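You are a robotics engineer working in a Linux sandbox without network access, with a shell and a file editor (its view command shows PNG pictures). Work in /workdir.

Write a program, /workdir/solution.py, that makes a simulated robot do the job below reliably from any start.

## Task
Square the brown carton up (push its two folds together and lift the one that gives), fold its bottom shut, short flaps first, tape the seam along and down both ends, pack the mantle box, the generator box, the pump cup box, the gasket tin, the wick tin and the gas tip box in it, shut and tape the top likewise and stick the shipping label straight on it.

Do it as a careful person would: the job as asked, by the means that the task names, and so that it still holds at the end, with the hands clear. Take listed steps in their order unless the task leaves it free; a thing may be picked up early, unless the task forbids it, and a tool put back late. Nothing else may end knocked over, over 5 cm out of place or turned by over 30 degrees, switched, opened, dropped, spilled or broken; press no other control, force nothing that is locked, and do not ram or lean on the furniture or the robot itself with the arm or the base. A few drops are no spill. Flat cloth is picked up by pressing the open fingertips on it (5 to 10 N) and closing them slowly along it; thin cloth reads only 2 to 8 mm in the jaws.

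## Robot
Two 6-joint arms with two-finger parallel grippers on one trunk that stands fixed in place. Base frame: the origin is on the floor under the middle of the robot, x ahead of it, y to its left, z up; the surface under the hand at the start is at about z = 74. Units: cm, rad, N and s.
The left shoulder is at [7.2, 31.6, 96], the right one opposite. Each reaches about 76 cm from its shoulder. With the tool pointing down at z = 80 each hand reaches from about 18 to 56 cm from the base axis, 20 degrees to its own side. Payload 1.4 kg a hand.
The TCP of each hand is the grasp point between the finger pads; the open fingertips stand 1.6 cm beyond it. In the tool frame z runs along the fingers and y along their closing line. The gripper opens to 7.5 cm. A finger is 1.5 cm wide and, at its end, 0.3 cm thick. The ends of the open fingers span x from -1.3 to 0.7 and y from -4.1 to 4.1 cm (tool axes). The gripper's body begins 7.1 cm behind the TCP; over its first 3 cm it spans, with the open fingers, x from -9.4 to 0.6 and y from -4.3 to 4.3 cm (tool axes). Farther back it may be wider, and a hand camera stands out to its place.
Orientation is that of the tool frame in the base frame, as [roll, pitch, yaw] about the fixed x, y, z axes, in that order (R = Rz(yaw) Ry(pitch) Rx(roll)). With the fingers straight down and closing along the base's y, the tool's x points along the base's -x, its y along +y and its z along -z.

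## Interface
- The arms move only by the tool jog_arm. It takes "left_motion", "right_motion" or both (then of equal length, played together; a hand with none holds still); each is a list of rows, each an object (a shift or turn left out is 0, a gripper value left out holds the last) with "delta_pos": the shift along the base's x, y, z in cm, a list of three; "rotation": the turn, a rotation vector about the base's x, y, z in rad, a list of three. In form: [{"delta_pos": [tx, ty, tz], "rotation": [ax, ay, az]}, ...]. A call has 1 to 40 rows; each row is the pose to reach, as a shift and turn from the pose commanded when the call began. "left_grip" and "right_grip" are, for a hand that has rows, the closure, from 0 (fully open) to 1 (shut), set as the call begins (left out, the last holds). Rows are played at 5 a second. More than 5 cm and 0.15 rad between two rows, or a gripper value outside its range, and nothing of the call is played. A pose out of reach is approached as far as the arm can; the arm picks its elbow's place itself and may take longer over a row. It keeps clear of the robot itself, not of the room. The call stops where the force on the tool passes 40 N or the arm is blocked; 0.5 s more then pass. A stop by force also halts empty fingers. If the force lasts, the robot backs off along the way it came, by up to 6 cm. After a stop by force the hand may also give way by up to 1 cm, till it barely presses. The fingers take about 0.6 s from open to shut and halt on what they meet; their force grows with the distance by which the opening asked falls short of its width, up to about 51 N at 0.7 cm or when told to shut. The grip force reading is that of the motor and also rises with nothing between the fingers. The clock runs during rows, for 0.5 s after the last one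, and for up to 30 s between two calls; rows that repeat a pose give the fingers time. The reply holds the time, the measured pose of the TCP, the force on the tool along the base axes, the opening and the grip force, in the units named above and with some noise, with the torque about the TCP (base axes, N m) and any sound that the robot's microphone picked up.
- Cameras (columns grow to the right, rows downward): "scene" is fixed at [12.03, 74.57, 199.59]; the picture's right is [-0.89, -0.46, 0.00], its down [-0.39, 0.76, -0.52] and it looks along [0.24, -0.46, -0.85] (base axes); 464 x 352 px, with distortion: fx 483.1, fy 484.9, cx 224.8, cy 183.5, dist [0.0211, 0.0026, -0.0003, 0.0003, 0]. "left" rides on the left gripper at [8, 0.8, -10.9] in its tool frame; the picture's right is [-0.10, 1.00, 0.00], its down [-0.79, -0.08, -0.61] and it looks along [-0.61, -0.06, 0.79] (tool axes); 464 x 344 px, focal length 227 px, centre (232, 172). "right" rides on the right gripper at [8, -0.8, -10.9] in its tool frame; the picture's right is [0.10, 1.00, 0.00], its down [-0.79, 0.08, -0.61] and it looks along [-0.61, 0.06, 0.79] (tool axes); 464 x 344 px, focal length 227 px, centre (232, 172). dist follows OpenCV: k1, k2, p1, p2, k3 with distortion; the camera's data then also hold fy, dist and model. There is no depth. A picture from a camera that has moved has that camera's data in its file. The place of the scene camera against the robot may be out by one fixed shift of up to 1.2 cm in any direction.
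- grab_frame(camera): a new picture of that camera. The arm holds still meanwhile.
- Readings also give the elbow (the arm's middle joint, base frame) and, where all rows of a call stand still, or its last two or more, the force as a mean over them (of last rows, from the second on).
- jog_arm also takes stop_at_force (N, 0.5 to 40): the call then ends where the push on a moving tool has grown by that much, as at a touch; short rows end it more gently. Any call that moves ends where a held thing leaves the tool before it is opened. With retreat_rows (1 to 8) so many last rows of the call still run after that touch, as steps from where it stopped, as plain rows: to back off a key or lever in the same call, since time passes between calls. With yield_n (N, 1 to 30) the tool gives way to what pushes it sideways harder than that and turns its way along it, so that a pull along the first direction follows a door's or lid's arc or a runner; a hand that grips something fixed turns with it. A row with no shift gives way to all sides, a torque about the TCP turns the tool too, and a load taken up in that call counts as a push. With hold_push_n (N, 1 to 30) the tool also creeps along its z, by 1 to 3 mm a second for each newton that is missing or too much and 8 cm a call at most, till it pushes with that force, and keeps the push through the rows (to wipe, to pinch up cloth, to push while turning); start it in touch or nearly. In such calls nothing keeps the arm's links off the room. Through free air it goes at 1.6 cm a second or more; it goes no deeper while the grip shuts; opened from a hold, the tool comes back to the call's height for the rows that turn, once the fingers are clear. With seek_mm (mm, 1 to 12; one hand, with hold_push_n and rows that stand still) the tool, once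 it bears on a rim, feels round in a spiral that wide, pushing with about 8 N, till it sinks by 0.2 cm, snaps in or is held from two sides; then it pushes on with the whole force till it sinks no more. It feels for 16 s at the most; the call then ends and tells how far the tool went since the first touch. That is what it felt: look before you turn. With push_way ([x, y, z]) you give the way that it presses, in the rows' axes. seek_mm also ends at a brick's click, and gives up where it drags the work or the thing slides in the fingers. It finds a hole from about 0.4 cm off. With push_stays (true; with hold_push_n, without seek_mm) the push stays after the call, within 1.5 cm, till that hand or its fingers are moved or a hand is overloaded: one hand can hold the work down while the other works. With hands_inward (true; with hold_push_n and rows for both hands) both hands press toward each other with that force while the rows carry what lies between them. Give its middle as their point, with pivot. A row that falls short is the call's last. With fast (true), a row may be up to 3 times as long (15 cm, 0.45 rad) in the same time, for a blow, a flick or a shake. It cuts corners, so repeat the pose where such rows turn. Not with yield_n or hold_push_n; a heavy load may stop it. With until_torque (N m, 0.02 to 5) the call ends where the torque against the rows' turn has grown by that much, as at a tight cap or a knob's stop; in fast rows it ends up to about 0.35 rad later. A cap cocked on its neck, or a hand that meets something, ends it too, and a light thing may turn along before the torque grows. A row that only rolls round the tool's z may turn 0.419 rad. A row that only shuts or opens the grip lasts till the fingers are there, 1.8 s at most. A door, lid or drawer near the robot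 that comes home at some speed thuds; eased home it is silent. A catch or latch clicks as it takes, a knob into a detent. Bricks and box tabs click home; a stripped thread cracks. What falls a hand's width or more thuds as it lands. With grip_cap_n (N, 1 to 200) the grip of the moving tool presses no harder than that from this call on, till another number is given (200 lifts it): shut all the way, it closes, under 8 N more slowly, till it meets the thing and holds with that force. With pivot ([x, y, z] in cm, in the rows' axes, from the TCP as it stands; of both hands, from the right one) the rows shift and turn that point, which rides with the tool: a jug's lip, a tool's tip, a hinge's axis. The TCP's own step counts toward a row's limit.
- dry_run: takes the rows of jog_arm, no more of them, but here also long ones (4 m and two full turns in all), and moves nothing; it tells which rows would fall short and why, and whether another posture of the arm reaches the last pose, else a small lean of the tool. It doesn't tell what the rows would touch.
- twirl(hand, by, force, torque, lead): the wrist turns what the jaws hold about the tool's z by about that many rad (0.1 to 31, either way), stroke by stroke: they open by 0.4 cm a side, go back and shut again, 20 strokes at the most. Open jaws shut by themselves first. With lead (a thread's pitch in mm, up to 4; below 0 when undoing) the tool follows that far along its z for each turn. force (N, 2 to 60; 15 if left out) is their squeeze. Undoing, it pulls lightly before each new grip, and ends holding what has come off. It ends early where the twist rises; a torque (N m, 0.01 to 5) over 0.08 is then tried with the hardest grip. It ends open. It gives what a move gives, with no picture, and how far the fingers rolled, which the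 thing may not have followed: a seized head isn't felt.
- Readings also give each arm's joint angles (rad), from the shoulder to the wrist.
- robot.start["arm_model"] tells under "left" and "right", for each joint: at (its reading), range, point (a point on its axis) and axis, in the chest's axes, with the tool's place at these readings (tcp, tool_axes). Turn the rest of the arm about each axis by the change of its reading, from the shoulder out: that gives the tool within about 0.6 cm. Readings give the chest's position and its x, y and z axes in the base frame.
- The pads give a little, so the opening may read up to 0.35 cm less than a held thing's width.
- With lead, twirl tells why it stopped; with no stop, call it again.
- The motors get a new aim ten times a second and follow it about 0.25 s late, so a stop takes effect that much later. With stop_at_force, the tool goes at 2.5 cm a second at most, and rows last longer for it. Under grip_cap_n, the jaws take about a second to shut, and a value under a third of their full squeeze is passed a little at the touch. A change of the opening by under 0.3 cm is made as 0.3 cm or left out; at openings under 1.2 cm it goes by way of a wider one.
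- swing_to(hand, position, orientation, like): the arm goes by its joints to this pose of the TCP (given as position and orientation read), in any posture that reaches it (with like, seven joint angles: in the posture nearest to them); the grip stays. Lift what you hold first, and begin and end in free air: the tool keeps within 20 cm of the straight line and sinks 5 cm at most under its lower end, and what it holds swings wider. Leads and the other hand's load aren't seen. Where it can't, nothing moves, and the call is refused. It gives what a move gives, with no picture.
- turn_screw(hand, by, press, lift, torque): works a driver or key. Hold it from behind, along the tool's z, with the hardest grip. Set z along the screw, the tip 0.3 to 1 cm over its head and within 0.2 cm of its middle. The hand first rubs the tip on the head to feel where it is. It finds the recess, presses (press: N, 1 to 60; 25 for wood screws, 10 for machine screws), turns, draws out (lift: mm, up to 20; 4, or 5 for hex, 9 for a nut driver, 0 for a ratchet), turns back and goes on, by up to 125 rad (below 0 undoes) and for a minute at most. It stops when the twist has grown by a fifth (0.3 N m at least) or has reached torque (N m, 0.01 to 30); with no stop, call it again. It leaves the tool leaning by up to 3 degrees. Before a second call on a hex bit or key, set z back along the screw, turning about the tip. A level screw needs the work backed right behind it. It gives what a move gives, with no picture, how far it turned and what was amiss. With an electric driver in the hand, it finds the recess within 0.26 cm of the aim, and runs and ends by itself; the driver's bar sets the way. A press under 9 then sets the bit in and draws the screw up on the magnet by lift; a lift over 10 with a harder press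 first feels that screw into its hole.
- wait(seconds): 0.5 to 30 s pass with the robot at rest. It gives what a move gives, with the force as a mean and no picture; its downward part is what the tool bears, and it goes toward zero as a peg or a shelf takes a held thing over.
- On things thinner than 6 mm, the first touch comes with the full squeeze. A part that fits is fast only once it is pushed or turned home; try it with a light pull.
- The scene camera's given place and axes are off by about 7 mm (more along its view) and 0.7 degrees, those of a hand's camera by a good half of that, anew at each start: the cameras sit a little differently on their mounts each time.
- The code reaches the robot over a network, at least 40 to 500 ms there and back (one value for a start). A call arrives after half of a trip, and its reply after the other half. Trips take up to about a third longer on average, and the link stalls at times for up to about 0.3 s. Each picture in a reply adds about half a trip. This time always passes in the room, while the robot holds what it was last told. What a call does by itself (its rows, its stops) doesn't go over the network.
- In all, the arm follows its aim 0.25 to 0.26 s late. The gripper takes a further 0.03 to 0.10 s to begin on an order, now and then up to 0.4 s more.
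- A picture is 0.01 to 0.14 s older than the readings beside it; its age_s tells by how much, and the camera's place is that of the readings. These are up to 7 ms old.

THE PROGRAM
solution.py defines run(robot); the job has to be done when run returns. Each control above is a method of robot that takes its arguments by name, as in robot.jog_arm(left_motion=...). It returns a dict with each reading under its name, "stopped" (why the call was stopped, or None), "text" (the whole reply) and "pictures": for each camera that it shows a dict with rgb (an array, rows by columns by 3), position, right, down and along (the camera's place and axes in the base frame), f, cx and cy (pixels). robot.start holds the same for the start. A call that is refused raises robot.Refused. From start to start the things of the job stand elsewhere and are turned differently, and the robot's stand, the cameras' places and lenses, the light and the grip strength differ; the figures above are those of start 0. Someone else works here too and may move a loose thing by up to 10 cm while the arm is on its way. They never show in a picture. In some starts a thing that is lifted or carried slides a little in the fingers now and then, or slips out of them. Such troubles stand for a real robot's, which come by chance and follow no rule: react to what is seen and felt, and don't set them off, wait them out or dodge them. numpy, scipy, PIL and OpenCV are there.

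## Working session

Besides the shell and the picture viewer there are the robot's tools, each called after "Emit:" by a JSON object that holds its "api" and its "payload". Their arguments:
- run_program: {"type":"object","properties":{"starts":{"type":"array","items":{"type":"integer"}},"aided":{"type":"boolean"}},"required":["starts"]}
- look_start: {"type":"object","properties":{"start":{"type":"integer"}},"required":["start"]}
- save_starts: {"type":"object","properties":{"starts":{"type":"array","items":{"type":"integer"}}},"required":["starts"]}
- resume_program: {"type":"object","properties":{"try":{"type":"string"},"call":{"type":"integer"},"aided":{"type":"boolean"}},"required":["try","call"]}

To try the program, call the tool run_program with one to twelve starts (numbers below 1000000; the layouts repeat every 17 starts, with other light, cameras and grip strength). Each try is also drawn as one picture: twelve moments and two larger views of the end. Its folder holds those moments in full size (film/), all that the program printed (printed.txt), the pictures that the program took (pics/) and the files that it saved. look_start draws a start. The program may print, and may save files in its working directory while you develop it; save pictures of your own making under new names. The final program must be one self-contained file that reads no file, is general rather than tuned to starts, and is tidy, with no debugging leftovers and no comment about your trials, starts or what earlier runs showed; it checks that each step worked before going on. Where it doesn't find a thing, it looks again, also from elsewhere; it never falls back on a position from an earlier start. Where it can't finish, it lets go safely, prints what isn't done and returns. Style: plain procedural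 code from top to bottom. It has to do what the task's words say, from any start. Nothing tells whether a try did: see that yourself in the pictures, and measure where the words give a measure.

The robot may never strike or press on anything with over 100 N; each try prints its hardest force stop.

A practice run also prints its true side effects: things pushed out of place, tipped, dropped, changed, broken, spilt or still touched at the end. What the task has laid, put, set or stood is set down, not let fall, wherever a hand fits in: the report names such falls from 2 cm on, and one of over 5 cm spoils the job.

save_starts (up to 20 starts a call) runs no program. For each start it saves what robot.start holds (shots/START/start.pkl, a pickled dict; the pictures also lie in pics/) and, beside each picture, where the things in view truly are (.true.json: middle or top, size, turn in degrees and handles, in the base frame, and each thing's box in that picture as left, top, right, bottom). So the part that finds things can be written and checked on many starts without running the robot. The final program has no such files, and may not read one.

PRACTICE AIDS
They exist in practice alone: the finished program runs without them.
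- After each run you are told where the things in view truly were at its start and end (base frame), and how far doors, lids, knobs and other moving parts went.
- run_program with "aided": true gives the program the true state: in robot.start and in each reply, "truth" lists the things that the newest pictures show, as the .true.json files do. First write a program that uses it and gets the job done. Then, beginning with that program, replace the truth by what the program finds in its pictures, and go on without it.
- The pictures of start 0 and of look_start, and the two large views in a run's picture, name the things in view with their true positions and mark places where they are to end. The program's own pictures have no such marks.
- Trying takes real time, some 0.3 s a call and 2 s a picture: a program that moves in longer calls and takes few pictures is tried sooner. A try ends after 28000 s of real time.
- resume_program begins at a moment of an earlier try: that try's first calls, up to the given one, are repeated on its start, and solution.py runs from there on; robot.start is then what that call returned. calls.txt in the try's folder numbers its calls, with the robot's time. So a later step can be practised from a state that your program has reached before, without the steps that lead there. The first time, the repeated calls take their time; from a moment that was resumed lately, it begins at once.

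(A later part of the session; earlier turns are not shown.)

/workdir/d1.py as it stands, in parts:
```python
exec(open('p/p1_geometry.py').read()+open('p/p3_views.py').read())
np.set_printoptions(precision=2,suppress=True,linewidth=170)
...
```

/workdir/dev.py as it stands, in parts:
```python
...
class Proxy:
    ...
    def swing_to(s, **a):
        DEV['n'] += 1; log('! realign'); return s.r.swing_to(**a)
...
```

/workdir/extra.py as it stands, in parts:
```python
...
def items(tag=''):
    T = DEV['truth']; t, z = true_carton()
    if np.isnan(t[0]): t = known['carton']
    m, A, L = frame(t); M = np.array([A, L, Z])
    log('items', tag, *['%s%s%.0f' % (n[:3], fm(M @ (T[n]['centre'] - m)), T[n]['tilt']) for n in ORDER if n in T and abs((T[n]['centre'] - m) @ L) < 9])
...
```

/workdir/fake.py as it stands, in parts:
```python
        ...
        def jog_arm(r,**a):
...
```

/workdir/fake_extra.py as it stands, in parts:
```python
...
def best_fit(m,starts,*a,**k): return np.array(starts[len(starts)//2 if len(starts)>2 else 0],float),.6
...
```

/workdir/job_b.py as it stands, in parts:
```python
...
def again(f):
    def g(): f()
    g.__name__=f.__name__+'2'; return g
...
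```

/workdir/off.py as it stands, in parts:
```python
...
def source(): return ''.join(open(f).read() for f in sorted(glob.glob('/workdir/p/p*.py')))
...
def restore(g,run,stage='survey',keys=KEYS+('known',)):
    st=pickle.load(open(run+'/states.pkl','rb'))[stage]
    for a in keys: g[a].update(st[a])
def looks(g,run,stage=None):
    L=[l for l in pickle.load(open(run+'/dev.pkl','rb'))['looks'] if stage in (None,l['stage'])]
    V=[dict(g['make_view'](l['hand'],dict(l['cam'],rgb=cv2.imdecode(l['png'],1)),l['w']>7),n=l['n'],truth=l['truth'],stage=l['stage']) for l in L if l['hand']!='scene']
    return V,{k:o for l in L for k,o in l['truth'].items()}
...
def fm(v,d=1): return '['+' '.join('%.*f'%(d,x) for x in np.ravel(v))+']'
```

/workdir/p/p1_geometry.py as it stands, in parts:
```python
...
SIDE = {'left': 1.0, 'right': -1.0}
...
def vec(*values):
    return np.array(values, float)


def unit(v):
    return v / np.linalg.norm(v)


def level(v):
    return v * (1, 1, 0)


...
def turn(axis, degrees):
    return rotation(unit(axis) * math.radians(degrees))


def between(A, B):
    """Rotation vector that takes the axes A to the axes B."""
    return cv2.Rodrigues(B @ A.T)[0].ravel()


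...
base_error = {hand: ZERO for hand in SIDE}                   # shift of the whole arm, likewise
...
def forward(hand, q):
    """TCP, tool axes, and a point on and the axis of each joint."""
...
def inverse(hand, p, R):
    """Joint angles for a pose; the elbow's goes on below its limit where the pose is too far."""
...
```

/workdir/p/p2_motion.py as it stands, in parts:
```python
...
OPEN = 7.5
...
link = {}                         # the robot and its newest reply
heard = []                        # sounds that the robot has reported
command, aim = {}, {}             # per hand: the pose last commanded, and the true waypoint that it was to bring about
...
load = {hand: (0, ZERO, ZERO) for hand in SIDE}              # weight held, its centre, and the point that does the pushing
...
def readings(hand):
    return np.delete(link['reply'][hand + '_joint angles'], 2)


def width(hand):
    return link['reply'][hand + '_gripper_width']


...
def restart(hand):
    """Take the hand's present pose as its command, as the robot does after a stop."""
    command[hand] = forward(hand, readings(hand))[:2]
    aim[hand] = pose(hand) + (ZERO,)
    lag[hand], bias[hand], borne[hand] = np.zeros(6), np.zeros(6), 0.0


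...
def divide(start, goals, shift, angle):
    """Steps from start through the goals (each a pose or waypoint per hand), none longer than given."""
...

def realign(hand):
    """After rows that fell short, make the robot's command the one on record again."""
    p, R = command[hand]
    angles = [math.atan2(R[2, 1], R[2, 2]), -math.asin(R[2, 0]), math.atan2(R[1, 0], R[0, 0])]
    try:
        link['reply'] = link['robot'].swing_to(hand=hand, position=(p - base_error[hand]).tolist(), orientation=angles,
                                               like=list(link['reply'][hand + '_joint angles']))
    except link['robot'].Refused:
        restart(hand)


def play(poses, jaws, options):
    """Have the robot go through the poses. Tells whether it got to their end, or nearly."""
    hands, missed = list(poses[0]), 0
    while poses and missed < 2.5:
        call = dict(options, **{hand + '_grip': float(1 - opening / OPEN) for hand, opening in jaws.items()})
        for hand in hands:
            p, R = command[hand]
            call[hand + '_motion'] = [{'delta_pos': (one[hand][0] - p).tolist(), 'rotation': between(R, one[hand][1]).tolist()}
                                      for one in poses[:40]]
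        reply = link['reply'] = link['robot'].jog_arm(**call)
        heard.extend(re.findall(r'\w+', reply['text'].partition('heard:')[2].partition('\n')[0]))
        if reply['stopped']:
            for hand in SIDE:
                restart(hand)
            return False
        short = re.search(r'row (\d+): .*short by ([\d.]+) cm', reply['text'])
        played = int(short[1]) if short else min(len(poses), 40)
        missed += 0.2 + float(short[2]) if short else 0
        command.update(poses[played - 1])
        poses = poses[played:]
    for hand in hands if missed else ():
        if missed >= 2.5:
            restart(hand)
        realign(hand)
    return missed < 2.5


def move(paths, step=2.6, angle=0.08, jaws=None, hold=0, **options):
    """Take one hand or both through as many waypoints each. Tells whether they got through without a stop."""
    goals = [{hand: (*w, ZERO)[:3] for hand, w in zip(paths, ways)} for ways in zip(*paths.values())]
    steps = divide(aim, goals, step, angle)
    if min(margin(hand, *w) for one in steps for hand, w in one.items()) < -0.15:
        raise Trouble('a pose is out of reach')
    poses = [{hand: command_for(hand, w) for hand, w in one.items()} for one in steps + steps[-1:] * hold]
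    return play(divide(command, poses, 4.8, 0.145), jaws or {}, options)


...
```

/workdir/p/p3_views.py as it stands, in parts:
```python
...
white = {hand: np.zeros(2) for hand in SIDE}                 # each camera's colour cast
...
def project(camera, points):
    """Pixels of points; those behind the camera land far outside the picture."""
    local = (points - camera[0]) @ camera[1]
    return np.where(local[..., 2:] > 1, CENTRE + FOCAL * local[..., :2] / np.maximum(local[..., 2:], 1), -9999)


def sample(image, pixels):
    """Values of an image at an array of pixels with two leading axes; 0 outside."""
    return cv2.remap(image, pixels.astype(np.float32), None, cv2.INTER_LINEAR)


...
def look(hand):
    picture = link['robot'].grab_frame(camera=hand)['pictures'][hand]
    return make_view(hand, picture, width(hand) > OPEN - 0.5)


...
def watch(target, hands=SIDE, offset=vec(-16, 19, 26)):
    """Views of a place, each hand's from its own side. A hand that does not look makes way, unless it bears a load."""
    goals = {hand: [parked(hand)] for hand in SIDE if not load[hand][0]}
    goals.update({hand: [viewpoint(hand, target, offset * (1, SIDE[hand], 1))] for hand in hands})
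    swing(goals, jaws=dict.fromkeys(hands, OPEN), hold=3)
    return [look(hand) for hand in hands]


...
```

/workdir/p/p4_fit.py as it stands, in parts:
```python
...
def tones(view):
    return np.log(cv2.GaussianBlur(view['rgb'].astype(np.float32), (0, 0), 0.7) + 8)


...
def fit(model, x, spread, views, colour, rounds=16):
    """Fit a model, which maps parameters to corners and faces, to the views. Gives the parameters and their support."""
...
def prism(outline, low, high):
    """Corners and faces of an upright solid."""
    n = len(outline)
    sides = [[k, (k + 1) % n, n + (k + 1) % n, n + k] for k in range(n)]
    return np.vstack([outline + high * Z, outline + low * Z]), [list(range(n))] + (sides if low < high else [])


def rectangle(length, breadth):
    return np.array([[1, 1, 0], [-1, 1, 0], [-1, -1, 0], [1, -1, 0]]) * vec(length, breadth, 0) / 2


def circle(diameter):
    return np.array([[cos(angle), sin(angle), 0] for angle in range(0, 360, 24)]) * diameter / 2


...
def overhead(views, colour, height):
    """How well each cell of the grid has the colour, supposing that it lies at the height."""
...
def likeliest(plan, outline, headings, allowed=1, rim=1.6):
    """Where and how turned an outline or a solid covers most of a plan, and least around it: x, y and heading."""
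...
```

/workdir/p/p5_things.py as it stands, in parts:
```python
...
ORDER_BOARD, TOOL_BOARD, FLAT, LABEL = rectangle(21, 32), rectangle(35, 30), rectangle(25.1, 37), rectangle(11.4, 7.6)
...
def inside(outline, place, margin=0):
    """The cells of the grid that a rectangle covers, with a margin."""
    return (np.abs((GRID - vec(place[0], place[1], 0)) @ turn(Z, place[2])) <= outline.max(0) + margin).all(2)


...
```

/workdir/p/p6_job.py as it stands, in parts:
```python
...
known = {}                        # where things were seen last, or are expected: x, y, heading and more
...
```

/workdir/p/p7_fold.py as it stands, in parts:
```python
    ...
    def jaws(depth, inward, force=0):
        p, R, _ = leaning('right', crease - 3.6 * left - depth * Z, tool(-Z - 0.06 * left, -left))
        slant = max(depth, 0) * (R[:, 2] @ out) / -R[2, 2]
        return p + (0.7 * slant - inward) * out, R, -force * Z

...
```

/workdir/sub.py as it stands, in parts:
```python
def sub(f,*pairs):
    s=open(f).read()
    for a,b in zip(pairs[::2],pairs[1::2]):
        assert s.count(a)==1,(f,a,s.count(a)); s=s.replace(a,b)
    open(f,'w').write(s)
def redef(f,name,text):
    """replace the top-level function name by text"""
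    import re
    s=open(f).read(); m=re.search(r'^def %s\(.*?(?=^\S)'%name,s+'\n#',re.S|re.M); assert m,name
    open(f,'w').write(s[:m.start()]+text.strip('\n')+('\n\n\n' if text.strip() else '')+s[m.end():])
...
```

View /workdir/t0.png

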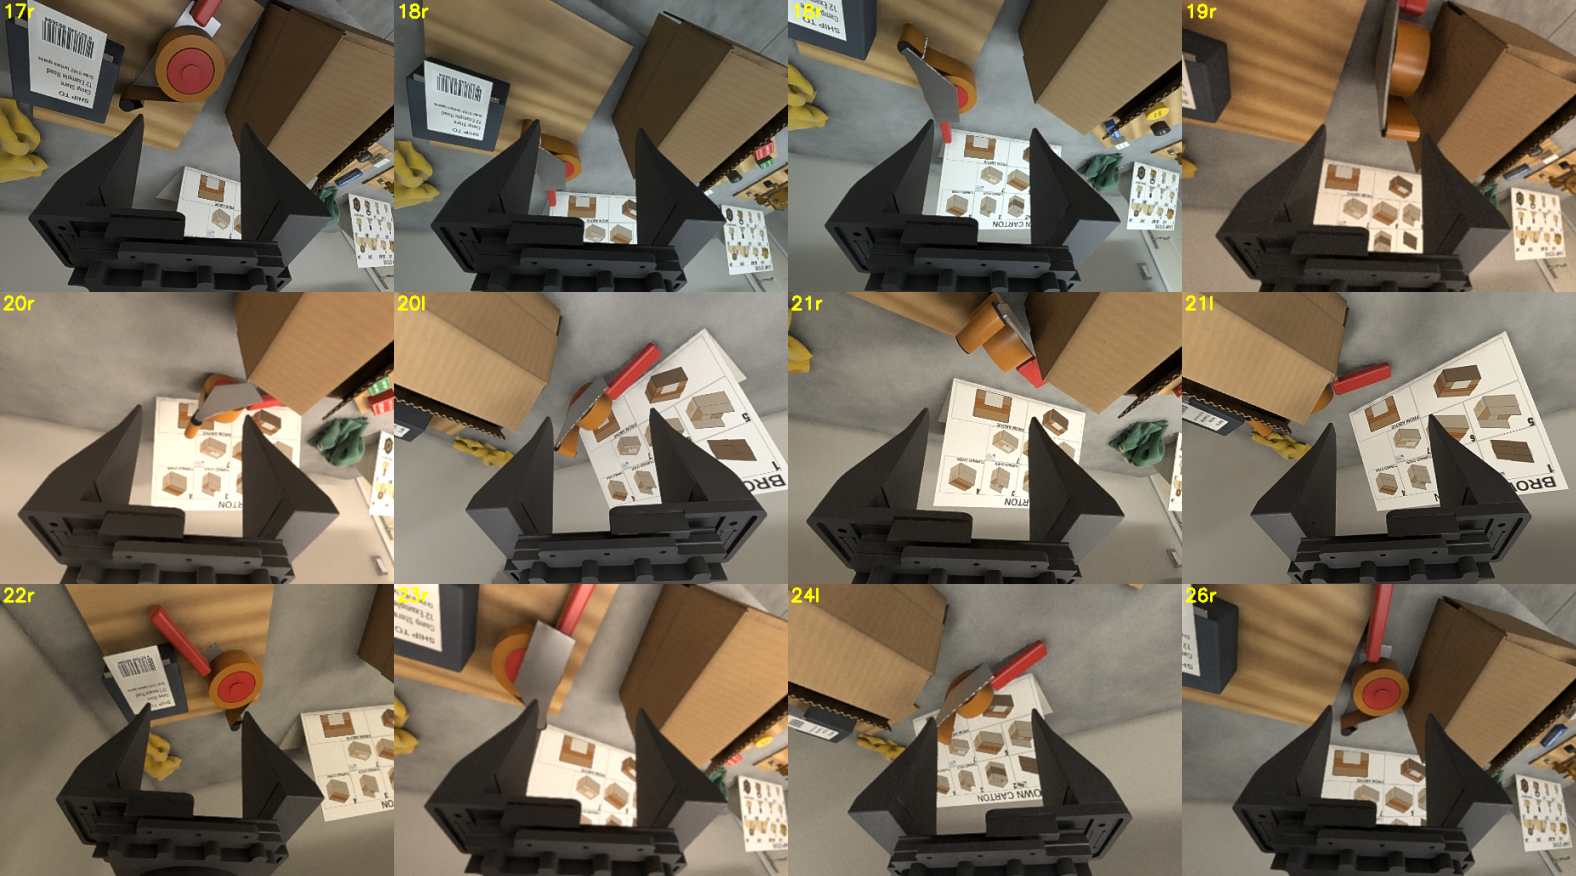

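```bash
cd /workdir; cat sub.py
python3 - <<'E'
import pickle
L=pickle.load(open('/workdir/runs/143_start42/dev.pkl','rb'))['looks']
T={k:o for l in L[:24] for k,o in l['truth'].items()}
for k in T:
    if k.startswith(('label f','shipping','packing tool','red tape','instr','yellow','brown carton ins')) or 'sheet' in k or 'card' in k: print(k,T[k]['centre'],T[k]['size'],T[k]['yaw'],T[k].get('foot_top_z'))
E
cat fake_extra.py | cut -c1-200
```

```text
def sub(f,*pairs):
    s=open(f).read()
    for a,b in zip(pairs[::2],pairs[1::2]):
        assert s.count(a)==1,(f,a,s.count(a)); s=s.replace(a,b)
    open(f,'w').write(s)
def redef(f,name,text):
    """replace the top-level function name by text"""
    import re
    s=open(f).read(); m=re.search(r'^def %s\(.*?(?=^\S)'%name,s+'\n#',re.S|re.M); assert m,name
    open(f,'w').write(s[:m.start()]+text.strip('\n')+('\n\n\n' if text.strip() else '')+s[m.end():])
J='p/p6_job.py'
def PEEK(*a): pass
_see=see_carton
def see_carton(*a,**k):
    r=_see(*a,**k)
    if DEV['stage']=='stand_up': known['carton'][3]=-10
    return r
def see_flap(side,expected): known['carton'][4+side]=expected; see_carton()

def _work(name):
    f=globals()[name]
    def w(side): globals()['WORK']=('far','near','left','right')[side]; f(side); globals()['WORK']=None
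    globals()[name]=w
_work('fold_flap'); _work('crease_flap')
HELD.update(tape_seam=2.18)
def find_gun(*a): return known['gun'],.6
def find_label(*a): return known['label'],.6*(width('right')>1)

NOCOL=('stand_up','turn_over')
def best_fit(m,starts,*a,**k): return np.array(starts[len(starts)//2 if len(starts)>2 else 0],float),.6
_g=grasp
def grasp(n):
    r=_g(n); HELD['pack']=r[2]; p,R,_=r
    if GR and DEV.get('gn')!=n: DEV['gn']=n; GR.append('%s %.0f/%.0f'%(n[:4],np.degrees(np.arcsin(R[2,0]))*-1,np.degrees(np.arcsin(R[2,1]))))
    return r
GR=['']
_r=roll
def roll(p): _r(p); return {'rip','snap'} if p[-1][0]<-15 else {'rip'}
_tc=tape_contrasts
def tape_contrasts():
    try: _tc()
    except KeyError: return np.ones(2)
def handle_breadth(): return 90
DG=set()
def dangles(n,*a): r=n in ('mantle box','generator box') and n not in DG; DG.add(n); return r
def start_tape(): roll(FAR_WALL); return True
_ff=fold_flaps
def fold_flaps():
    _ff(); known['carton'][0]+=1.1; TP.append(fm(taping_place(),0)+'%.2f'%taping_room(known['carton']))
STEPS[:]=[fold_flaps if f is _ff else f for f in STEPS]
TP=[]Traceback (most recent call last):
  File "<stdin>", line 5, in <module>
KeyError: 'centre'
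```

```bash
cd /workdir; python3 - <<'E'
import pickle,json,glob
L=pickle.load(open('/workdir/runs/143_start42/dev.pkl','rb'))['looks']
T={k:o for l in L[:24] for k,o in l['truth'].items()}
for k in T:
    if k.startswith(('label f','shipping','packing tool','red tape','instr','yellow')) or 'sheet' in k or 'card' in k: print(k,T[k].get('centre'),T[k].get('size'),T[k].get('yaw'),T[k].get('foot_top_z'))
E
grep -n "wall\|feeder\|sheet" fake.py | cut -c1-260
```

```text
shipping label [41.0, -46.5, 82.7] [7.6, 11.4, 0.0] -90.0 [82.6, 82.8]
red tape gun [40.3, -31.0, 78.1] [30.7, 12.5, 5.8] 0.0 [75.2, 81.0]
packing tool board [41.5, -38.0, 74.6] [30.0, 35.0, 1.2] -90.0 [74.0, 75.2]
label feeder [43.6, -46.5, 78.9] [12.0, 11.8, 7.5] -90.0 [75.2, 82.7]
24:                _,_,J,_=G.forward('right',G.inverse('right',*r.c['right'])); note(st,'wall',min(J[2:5,1]-(5.7,6.3,5.4))-(G.known['label'][1]-12),fm(r.c['right'][0],0))
51:    print(s,out[-1][:150],*(g['GR'] if 'pack' in sys.argv[1] else g['TP']),*['| %s %s %.2f %s'%(k[0][1]+'2'*k[0][0].endswith('2'),k[1],v[0],v[1]) for k,v in worst.items() if v[0]<{'box':.7,'ik':.01,'arms':.3,'stand':.2,'wall':.9}[k[1]] and names.index(k[0][
```

```bash
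cd /workdir; cp -r p v/p_before_fetch; python3 - <<'E'
from sub import *
M='p/p2_motion.py'
redef(M,'realign','''
def realign(hand):
    """Make the robot's command the one on record again."""
    p, R = command[hand]
    angles = [math.atan2(R[2, 1], R[2, 2]), -math.asin(R[2, 0]), math.atan2(R[1, 0], R[0, 0])]
    try:
        link['reply'] = link['robot'].swing_to(hand=hand, position=(p - base_error[hand]).tolist(), orientation=angles,
                                               like=list(link['reply'][hand + '_joint angles']))
    except link['robot'].Refused:
        restart(hand)
    if link['reply']['stopped']:
        restart(hand)
''')
redef(M,'play','''
def play(poses, jaws, options):
    """Have the robot go through the poses. Tells whether it got to their end, or nearly."""
    hands, missed = list(poses[0]), 0
    while poses and missed < 2.5:
        poses = divide(command, poses, 4.8, 0.145)
        call = dict(options, **{hand + '_grip': float(1 - opening / OPEN) for hand, opening in jaws.items()})
        for hand in hands:
            p, R = command[hand]
            call[hand + '_motion'] = [{'delta_pos': (one[hand][0] - p).tolist(), 'rotation': between(R, one[hand][1]).tolist()}
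                                      for one in poses[:40]]
        reply = link['reply'] = link['robot'].jog_arm(**call)
        heard.extend(re.findall(r'\\w+', reply['text'].partition('heard:')[2].partition('\\n')[0]))
        if reply['stopped']:
            for hand in SIDE:
                restart(hand)
            return False
        shorts = re.findall(r'(\\w+) hand out of reach.*?row (\\d+): .*?short by ([\\d.]+) cm', reply['text'])
        played = min([len(poses), 40] + [int(row) for _, row, _ in shorts])
        command.update(poses[played - 1])
        poses = poses[played:]
        for hand, _, distance in shorts:
            if hand in jaws and float(distance) == 0:          # jaws that open under strain leave the hand where it stands
                command[hand] = forward(hand, readings(hand))[:2]
                missed += 0.1
            else:
                missed += 0.2 + float(distance)
    for hand in hands if missed > 0.15 else ():
        if missed >= 2.5:
            restart(hand)
        realign(hand)
    return missed < 2.5
''')
sub(M,"return play(divide(command, poses, 4.8, 0.145), jaws or {}, options)","return play(poses, jaws or {}, options)")
V='p/p3_views.py'
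sub(V,"""hold=3)
    return [look(hand) for hand in hands]""","""hold=3)
    views = [look(hand) for hand in hands]
    for hand in goals:
        if np.abs(inverse(hand, *command[hand]) - readings(hand))[:3].max() > 0.03:
            realign(hand)
    return views""")
E
grep -h "out of reach" runs/1[234]*/log.txt | cut -c1-60 | sed 's/^[0-9]* //' | sort | uniq -c; python3 - <<'E'
import pickle,glob
for f in glob.glob('/workdir/runs/1[23]*/dev.pkl'):
    for l in pickle.load(open(f,'rb'))['log']:
        t=l[2]['text']
        if t.count('out of reach')>1 or 'short by' in t and 'hand out of reach' not in t: print(f,l[0],[x for x in t.split('\n') if 'short by' in x]); break
E
```

```text
     17 !  left hand out of reach, approached as far as the arm 
      7 !  right hand out of reach, approached as far as the arm
      9 FAILED Trouble('a pose is out of reach')
```

```bash
cd /workdir; cat > an32.py <<'E'
import sys,time
from off import *
G={}; exec(source(),G); globals().update({k:v for k,v in G.items() if not k.startswith('__')})
exec('''
HANDLE, TAPE_ROLL = prism(rectangle(12.6, 2.15), -1.4, 1.4), prism(circle(11) + vec(12.35, 2.78, 0), -2.4, 2.4)
def gun_axes(yaw, rise, roll):
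    return turn(Z, yaw) @ turn(Y, -rise) @ turn(X, roll)
def tumbled(solid):
    return lambda x: (solid[0] @ gun_axes(*x[3:]).T + x[:3], solid[1])
def find_fallen_gun(views):
    x, y, angle, _ = likeliest(overhead(views, 'red', 77.5), rectangle(12.6, 2.4), range(0, 180, 9), ~inside(ORDER_BOARD, known['order board'], 2))
    handle, score = best_fit(tumbled(HANDLE), [(x, y, 77.5, angle, rise, 90 * (rise != 0)) for rise in (0, -22, 22)], (1.2, 1.2, 1, 5, 6, 5), views, 'red')
    starts = [np.r_[handle[:3], handle[3] + 90 - 90 * end, end * handle[4], roll] for end in (1, -1) for roll in (0, 180, -90, 90)]
    F = sorted([fit(tumbled(TAPE_ROLL), s, (0.4, 0.4, 0.4, 2, 4, 8), views, 'orange', 8) for s in starts], key=lambda f:-f[1])
    return handle, score, F
''',G)
ims=[]
for s in map(int,sys.argv[1:]):
    run='runs/142_start%d'%s; restore(G,run,'fold_flaps'); V,T=looks(G,run,'tape_seam'); V=V[-4:]; T={k:o for v in V for k,o in v['truth'].items()}.get('red tape gun')
    t=time.time(); h,sc,F=G['find_fallen_gun'](V)
    print(s,fm(h),'%.2f'%sc,'|',fm(F[0][0]),fm([f[1] for f in F[:3]],2),'| true',T and (T['handles'],T['yaw'],T['tilt']),'%.0fs'%(time.time()-t))
    v=max(V,key=lambda v:sample(v['free'],project(v['camera'],h[None,None,:3]+np.array([[[0,0,0],[4,0,0],[-4,0,0],[0,4,0],[0,-4,0]]]))).sum()); im=v['rgb'][...,::-1].copy()
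    for m,x in ((G['HANDLE'],h),(G['TAPE_ROLL'],F[0][0])):
        c,fs=G['tumbled'](m)(x); px=project(v['camera'],c).round().astype(np.int32)
        for f in fs: cv2.polylines(im,[px[f]],True,(0,255,0),1)
    ims.append(im[:200])
ims+=[ims[0]*0]*(-len(ims)%3); cv2.imwrite('t0.png',np.vstack([np.hstack(ims[i:i+3]) for i in range(0,len(ims),3)]))
E
python3 an32.py 17 18 19 20 21 22 23 24 25 26
```

```text
17 [39.9 -25.9 77.7 -0.2 0.8 0.7] 0.08 | [39.4 -25.7 77.8 180.1 2.9 171.1] [0.04 0.02 0.01] | true ([[30.2, -25.0, 78.1]], -8.0, 0) 4s
18 [81.4 -15.6 78.1 22.6 -20.4 90.2] 0.39 | [81.4 -15.7 77.8 22.2 -26.2 7.2] [0.05 0.03 0.03] | true None 4s
19 [32.3 -24.6 77.5 98.7 25.7 86.3] 0.14 | [32.9 -25.1 77.4 100.0 24.1 -93.6] [0.07 0.07 0.05] | true ([[27.3, -23.1, 74.3]], 10.0, 90) 2s
20 [63.5 7.8 78.7 110.1 -2.9 2.5] 0.23 | [63.3 7.4 78.2 287.1 -9.0 91.2] [0.10 0.07 0.05] | true None 4s
21 [59.7 -2.7 77.8 52.9 -31.1 90.1] 0.49 | [60.0 -3.2 77.5 233.5 25.6 88.4] [0.07 0.05 0.04] | true ([[60.3, -2.6, 77.4]], -119.0, 84) 4s
22 [37.5 -50.0 77.9 29.3 2.4 -0.3] 0.45 | [37.5 -50.1 77.8 28.1 -0.9 0.7] [0.19 0.09 0.04] | true ([[36.7, -50.6, 78.1]], 28.0, 0) 3s
23 [36.6 -27.9 77.3 -2.3 -0.4 1.7] 0.37 | [37.2 -28.0 77.6 -1.9 4.7 182.1] [0.06 0.05 0.04] | true ([[37.0, -28.1, 77.3]], -4.0, 176) 3s
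24 [64.7 7.0 77.3 88.7 -19.9 90.6] 0.24 | [64.6 7.0 77.3 268.2 20.6 -88.8] [0.10 0.04 0.03] | true ([[65.2, 7.4, 77.2]], -93.0, 90) 4s
25 [62.7 24.5 76.8 54.9 -0.7 0.2] 0.32 | [62.8 24.5 76.7 235.2 -1.9 -2.1] [0.11 0.05 0.01] | true ([[63.1, 25.3, 76.9]], -125.0, 0) 4s
26 [38.1 -25.1 77.0 17.7 -4.2 1.6] 0.37 | [37.8 -25.2 77.1 17.5 -2.5 3.2] [0.20 0.07 0.02] | true ([[37.0, -25.6, 76.9]], 16.0, 0) 3s
```

View /workdir/t0.png

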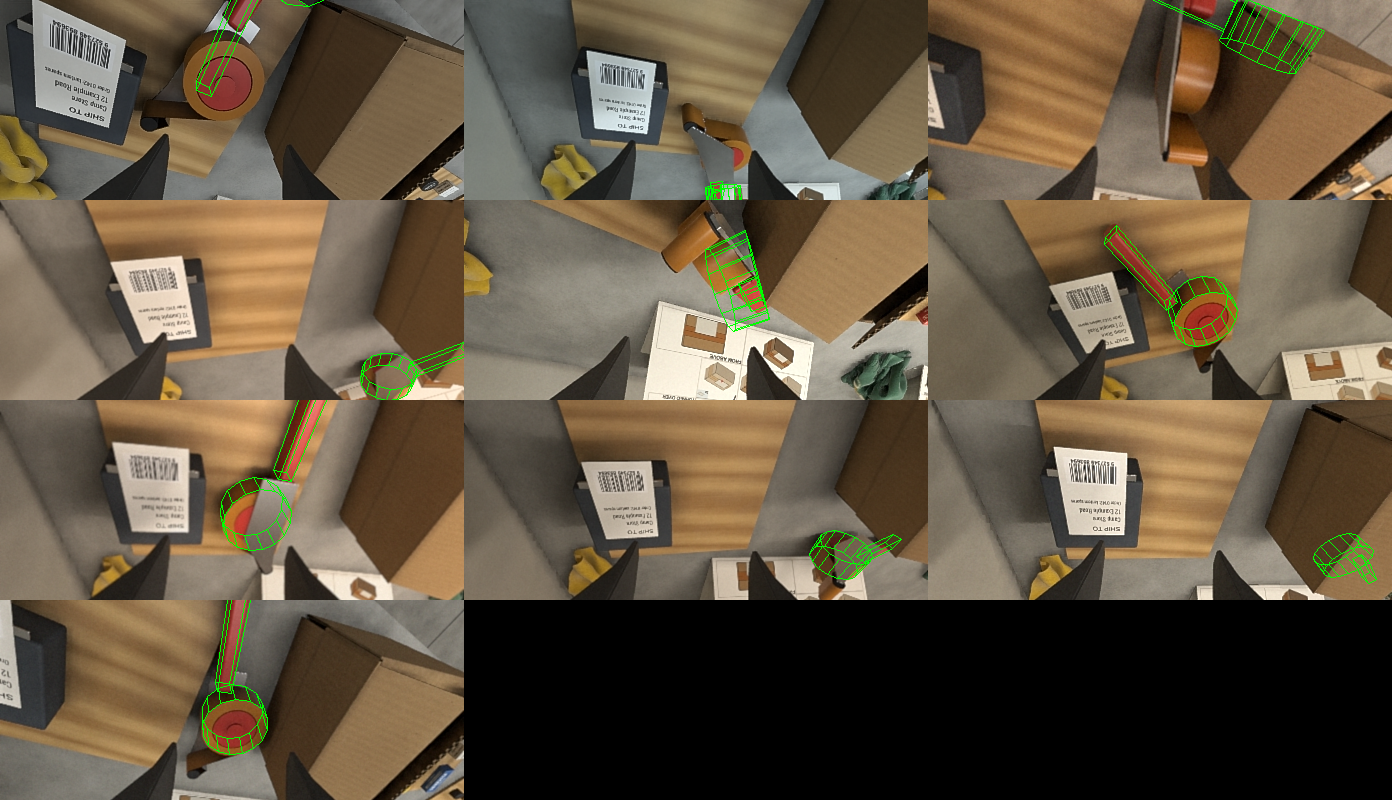

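```bash
cd /workdir; cat > an33.py <<'E'
import sys
from off import *
G={}; exec(source(),G); globals().update({k:v for k,v in G.items() if not k.startswith('__')})
for run in sorted(glob.glob('runs/14[23]_start*')):
    restore(G,run,'fold_flaps'); V,T=looks(G,run,'tape_seam'); v=V[0]
    x=known['gun']; A=turn(Z,x[2]); c=vec(x[0],x[1],0)+A@vec(-10.5,5.86,0)
    tone=tones(v); ab=-np.diff(tone)-white['right']
    def at(P):
        px=project(v['camera'],np.array(P)[None]); ok=sample(v['free'],px)[0]>0; m=sample(ab.astype(np.float32),px)[0][ok]
        return '%3.0f %.2f-%.2f'%(np.median(np.degrees(np.arctan2(m[:,1],m[:,0]))),*np.percentile(np.hypot(*m.T),[10,90])) if len(m) else '-'
    tb=known['tool board']; w=unit(level(v['camera'][0]-c))
    print(run[-7:],'top',at(c+circle(9.3)+80.45*Z),'| side',at([c+5.5*turn(Z,a)@w+z*Z for a in (-50,-30,30,50) for z in (77,78,79.5)]),'| wood',at([vec(tb[0],tb[1],75.2)+vec(a,b,0) for a in range(-14,-6,2) for b in range(-8,0,2)]+[vec(tb[0],tb[1],75.2)+vec(a,b,0) for a in range(-14,14,2) for b in (13,14)]))
E
python3 an33.py
```

```text
start17 top  64 0.92-0.95 | side  59 0.59-0.93 | wood  55 0.35-0.51
start18 top  64 0.91-0.95 | side  59 0.48-0.90 | wood  55 0.35-0.45
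start19 top  65 0.89-0.98 | side  59 0.61-0.99 | wood  58 0.35-0.84
start20 top  65 0.92-0.97 | side  59 0.70-0.94 | wood  59 0.36-0.94
start21 top  64 0.91-0.97 | side  58 0.62-0.91 | wood  56 0.35-0.52
start22 top  65 0.95-1.00 | side  59 0.62-0.93 | wood  58 0.36-0.86
start23 top  65 0.89-0.96 | side  57 0.59-0.86 | wood  58 0.34-0.90
start24 top  64 0.93-0.97 | side  59 0.67-0.91 | wood  59 0.35-0.92
start25 top  64 0.91-0.96 | side  59 0.68-0.94 | wood  58 0.35-0.88
start26 top  65 0.94-0.98 | side  57 0.66-0.97 | wood  60 0.36-0.93
start30 top  65 0.93-0.98 | side  58 0.56-0.95 | wood  60 0.35-0.92
start33 top  65 0.94-0.97 | side  57 0.65-0.88 | wood  59 0.35-0.82
start37 top  65 0.91-0.97 | side  57 0.64-0.97 | wood  59 0.36-0.92
start38 top  64 0.91-0.96 | side  58 0.58-0.93 | wood  56 0.35-0.73
start39 top  64 0.89-0.94 | side  59 0.64-0.90 | wood  59 0.36-0.85
start40 top  64 0.91-0.95 | side  58 0.64-0.89 | wood  57 0.35-0.92
start41 top  65 0.94-0.97 | side  58 0.67-0.93 | wood  59 0.36-0.94
start42 top  65 0.93-0.98 | side  59 0.65-0.97 | wood  58 0.34-0.85
```

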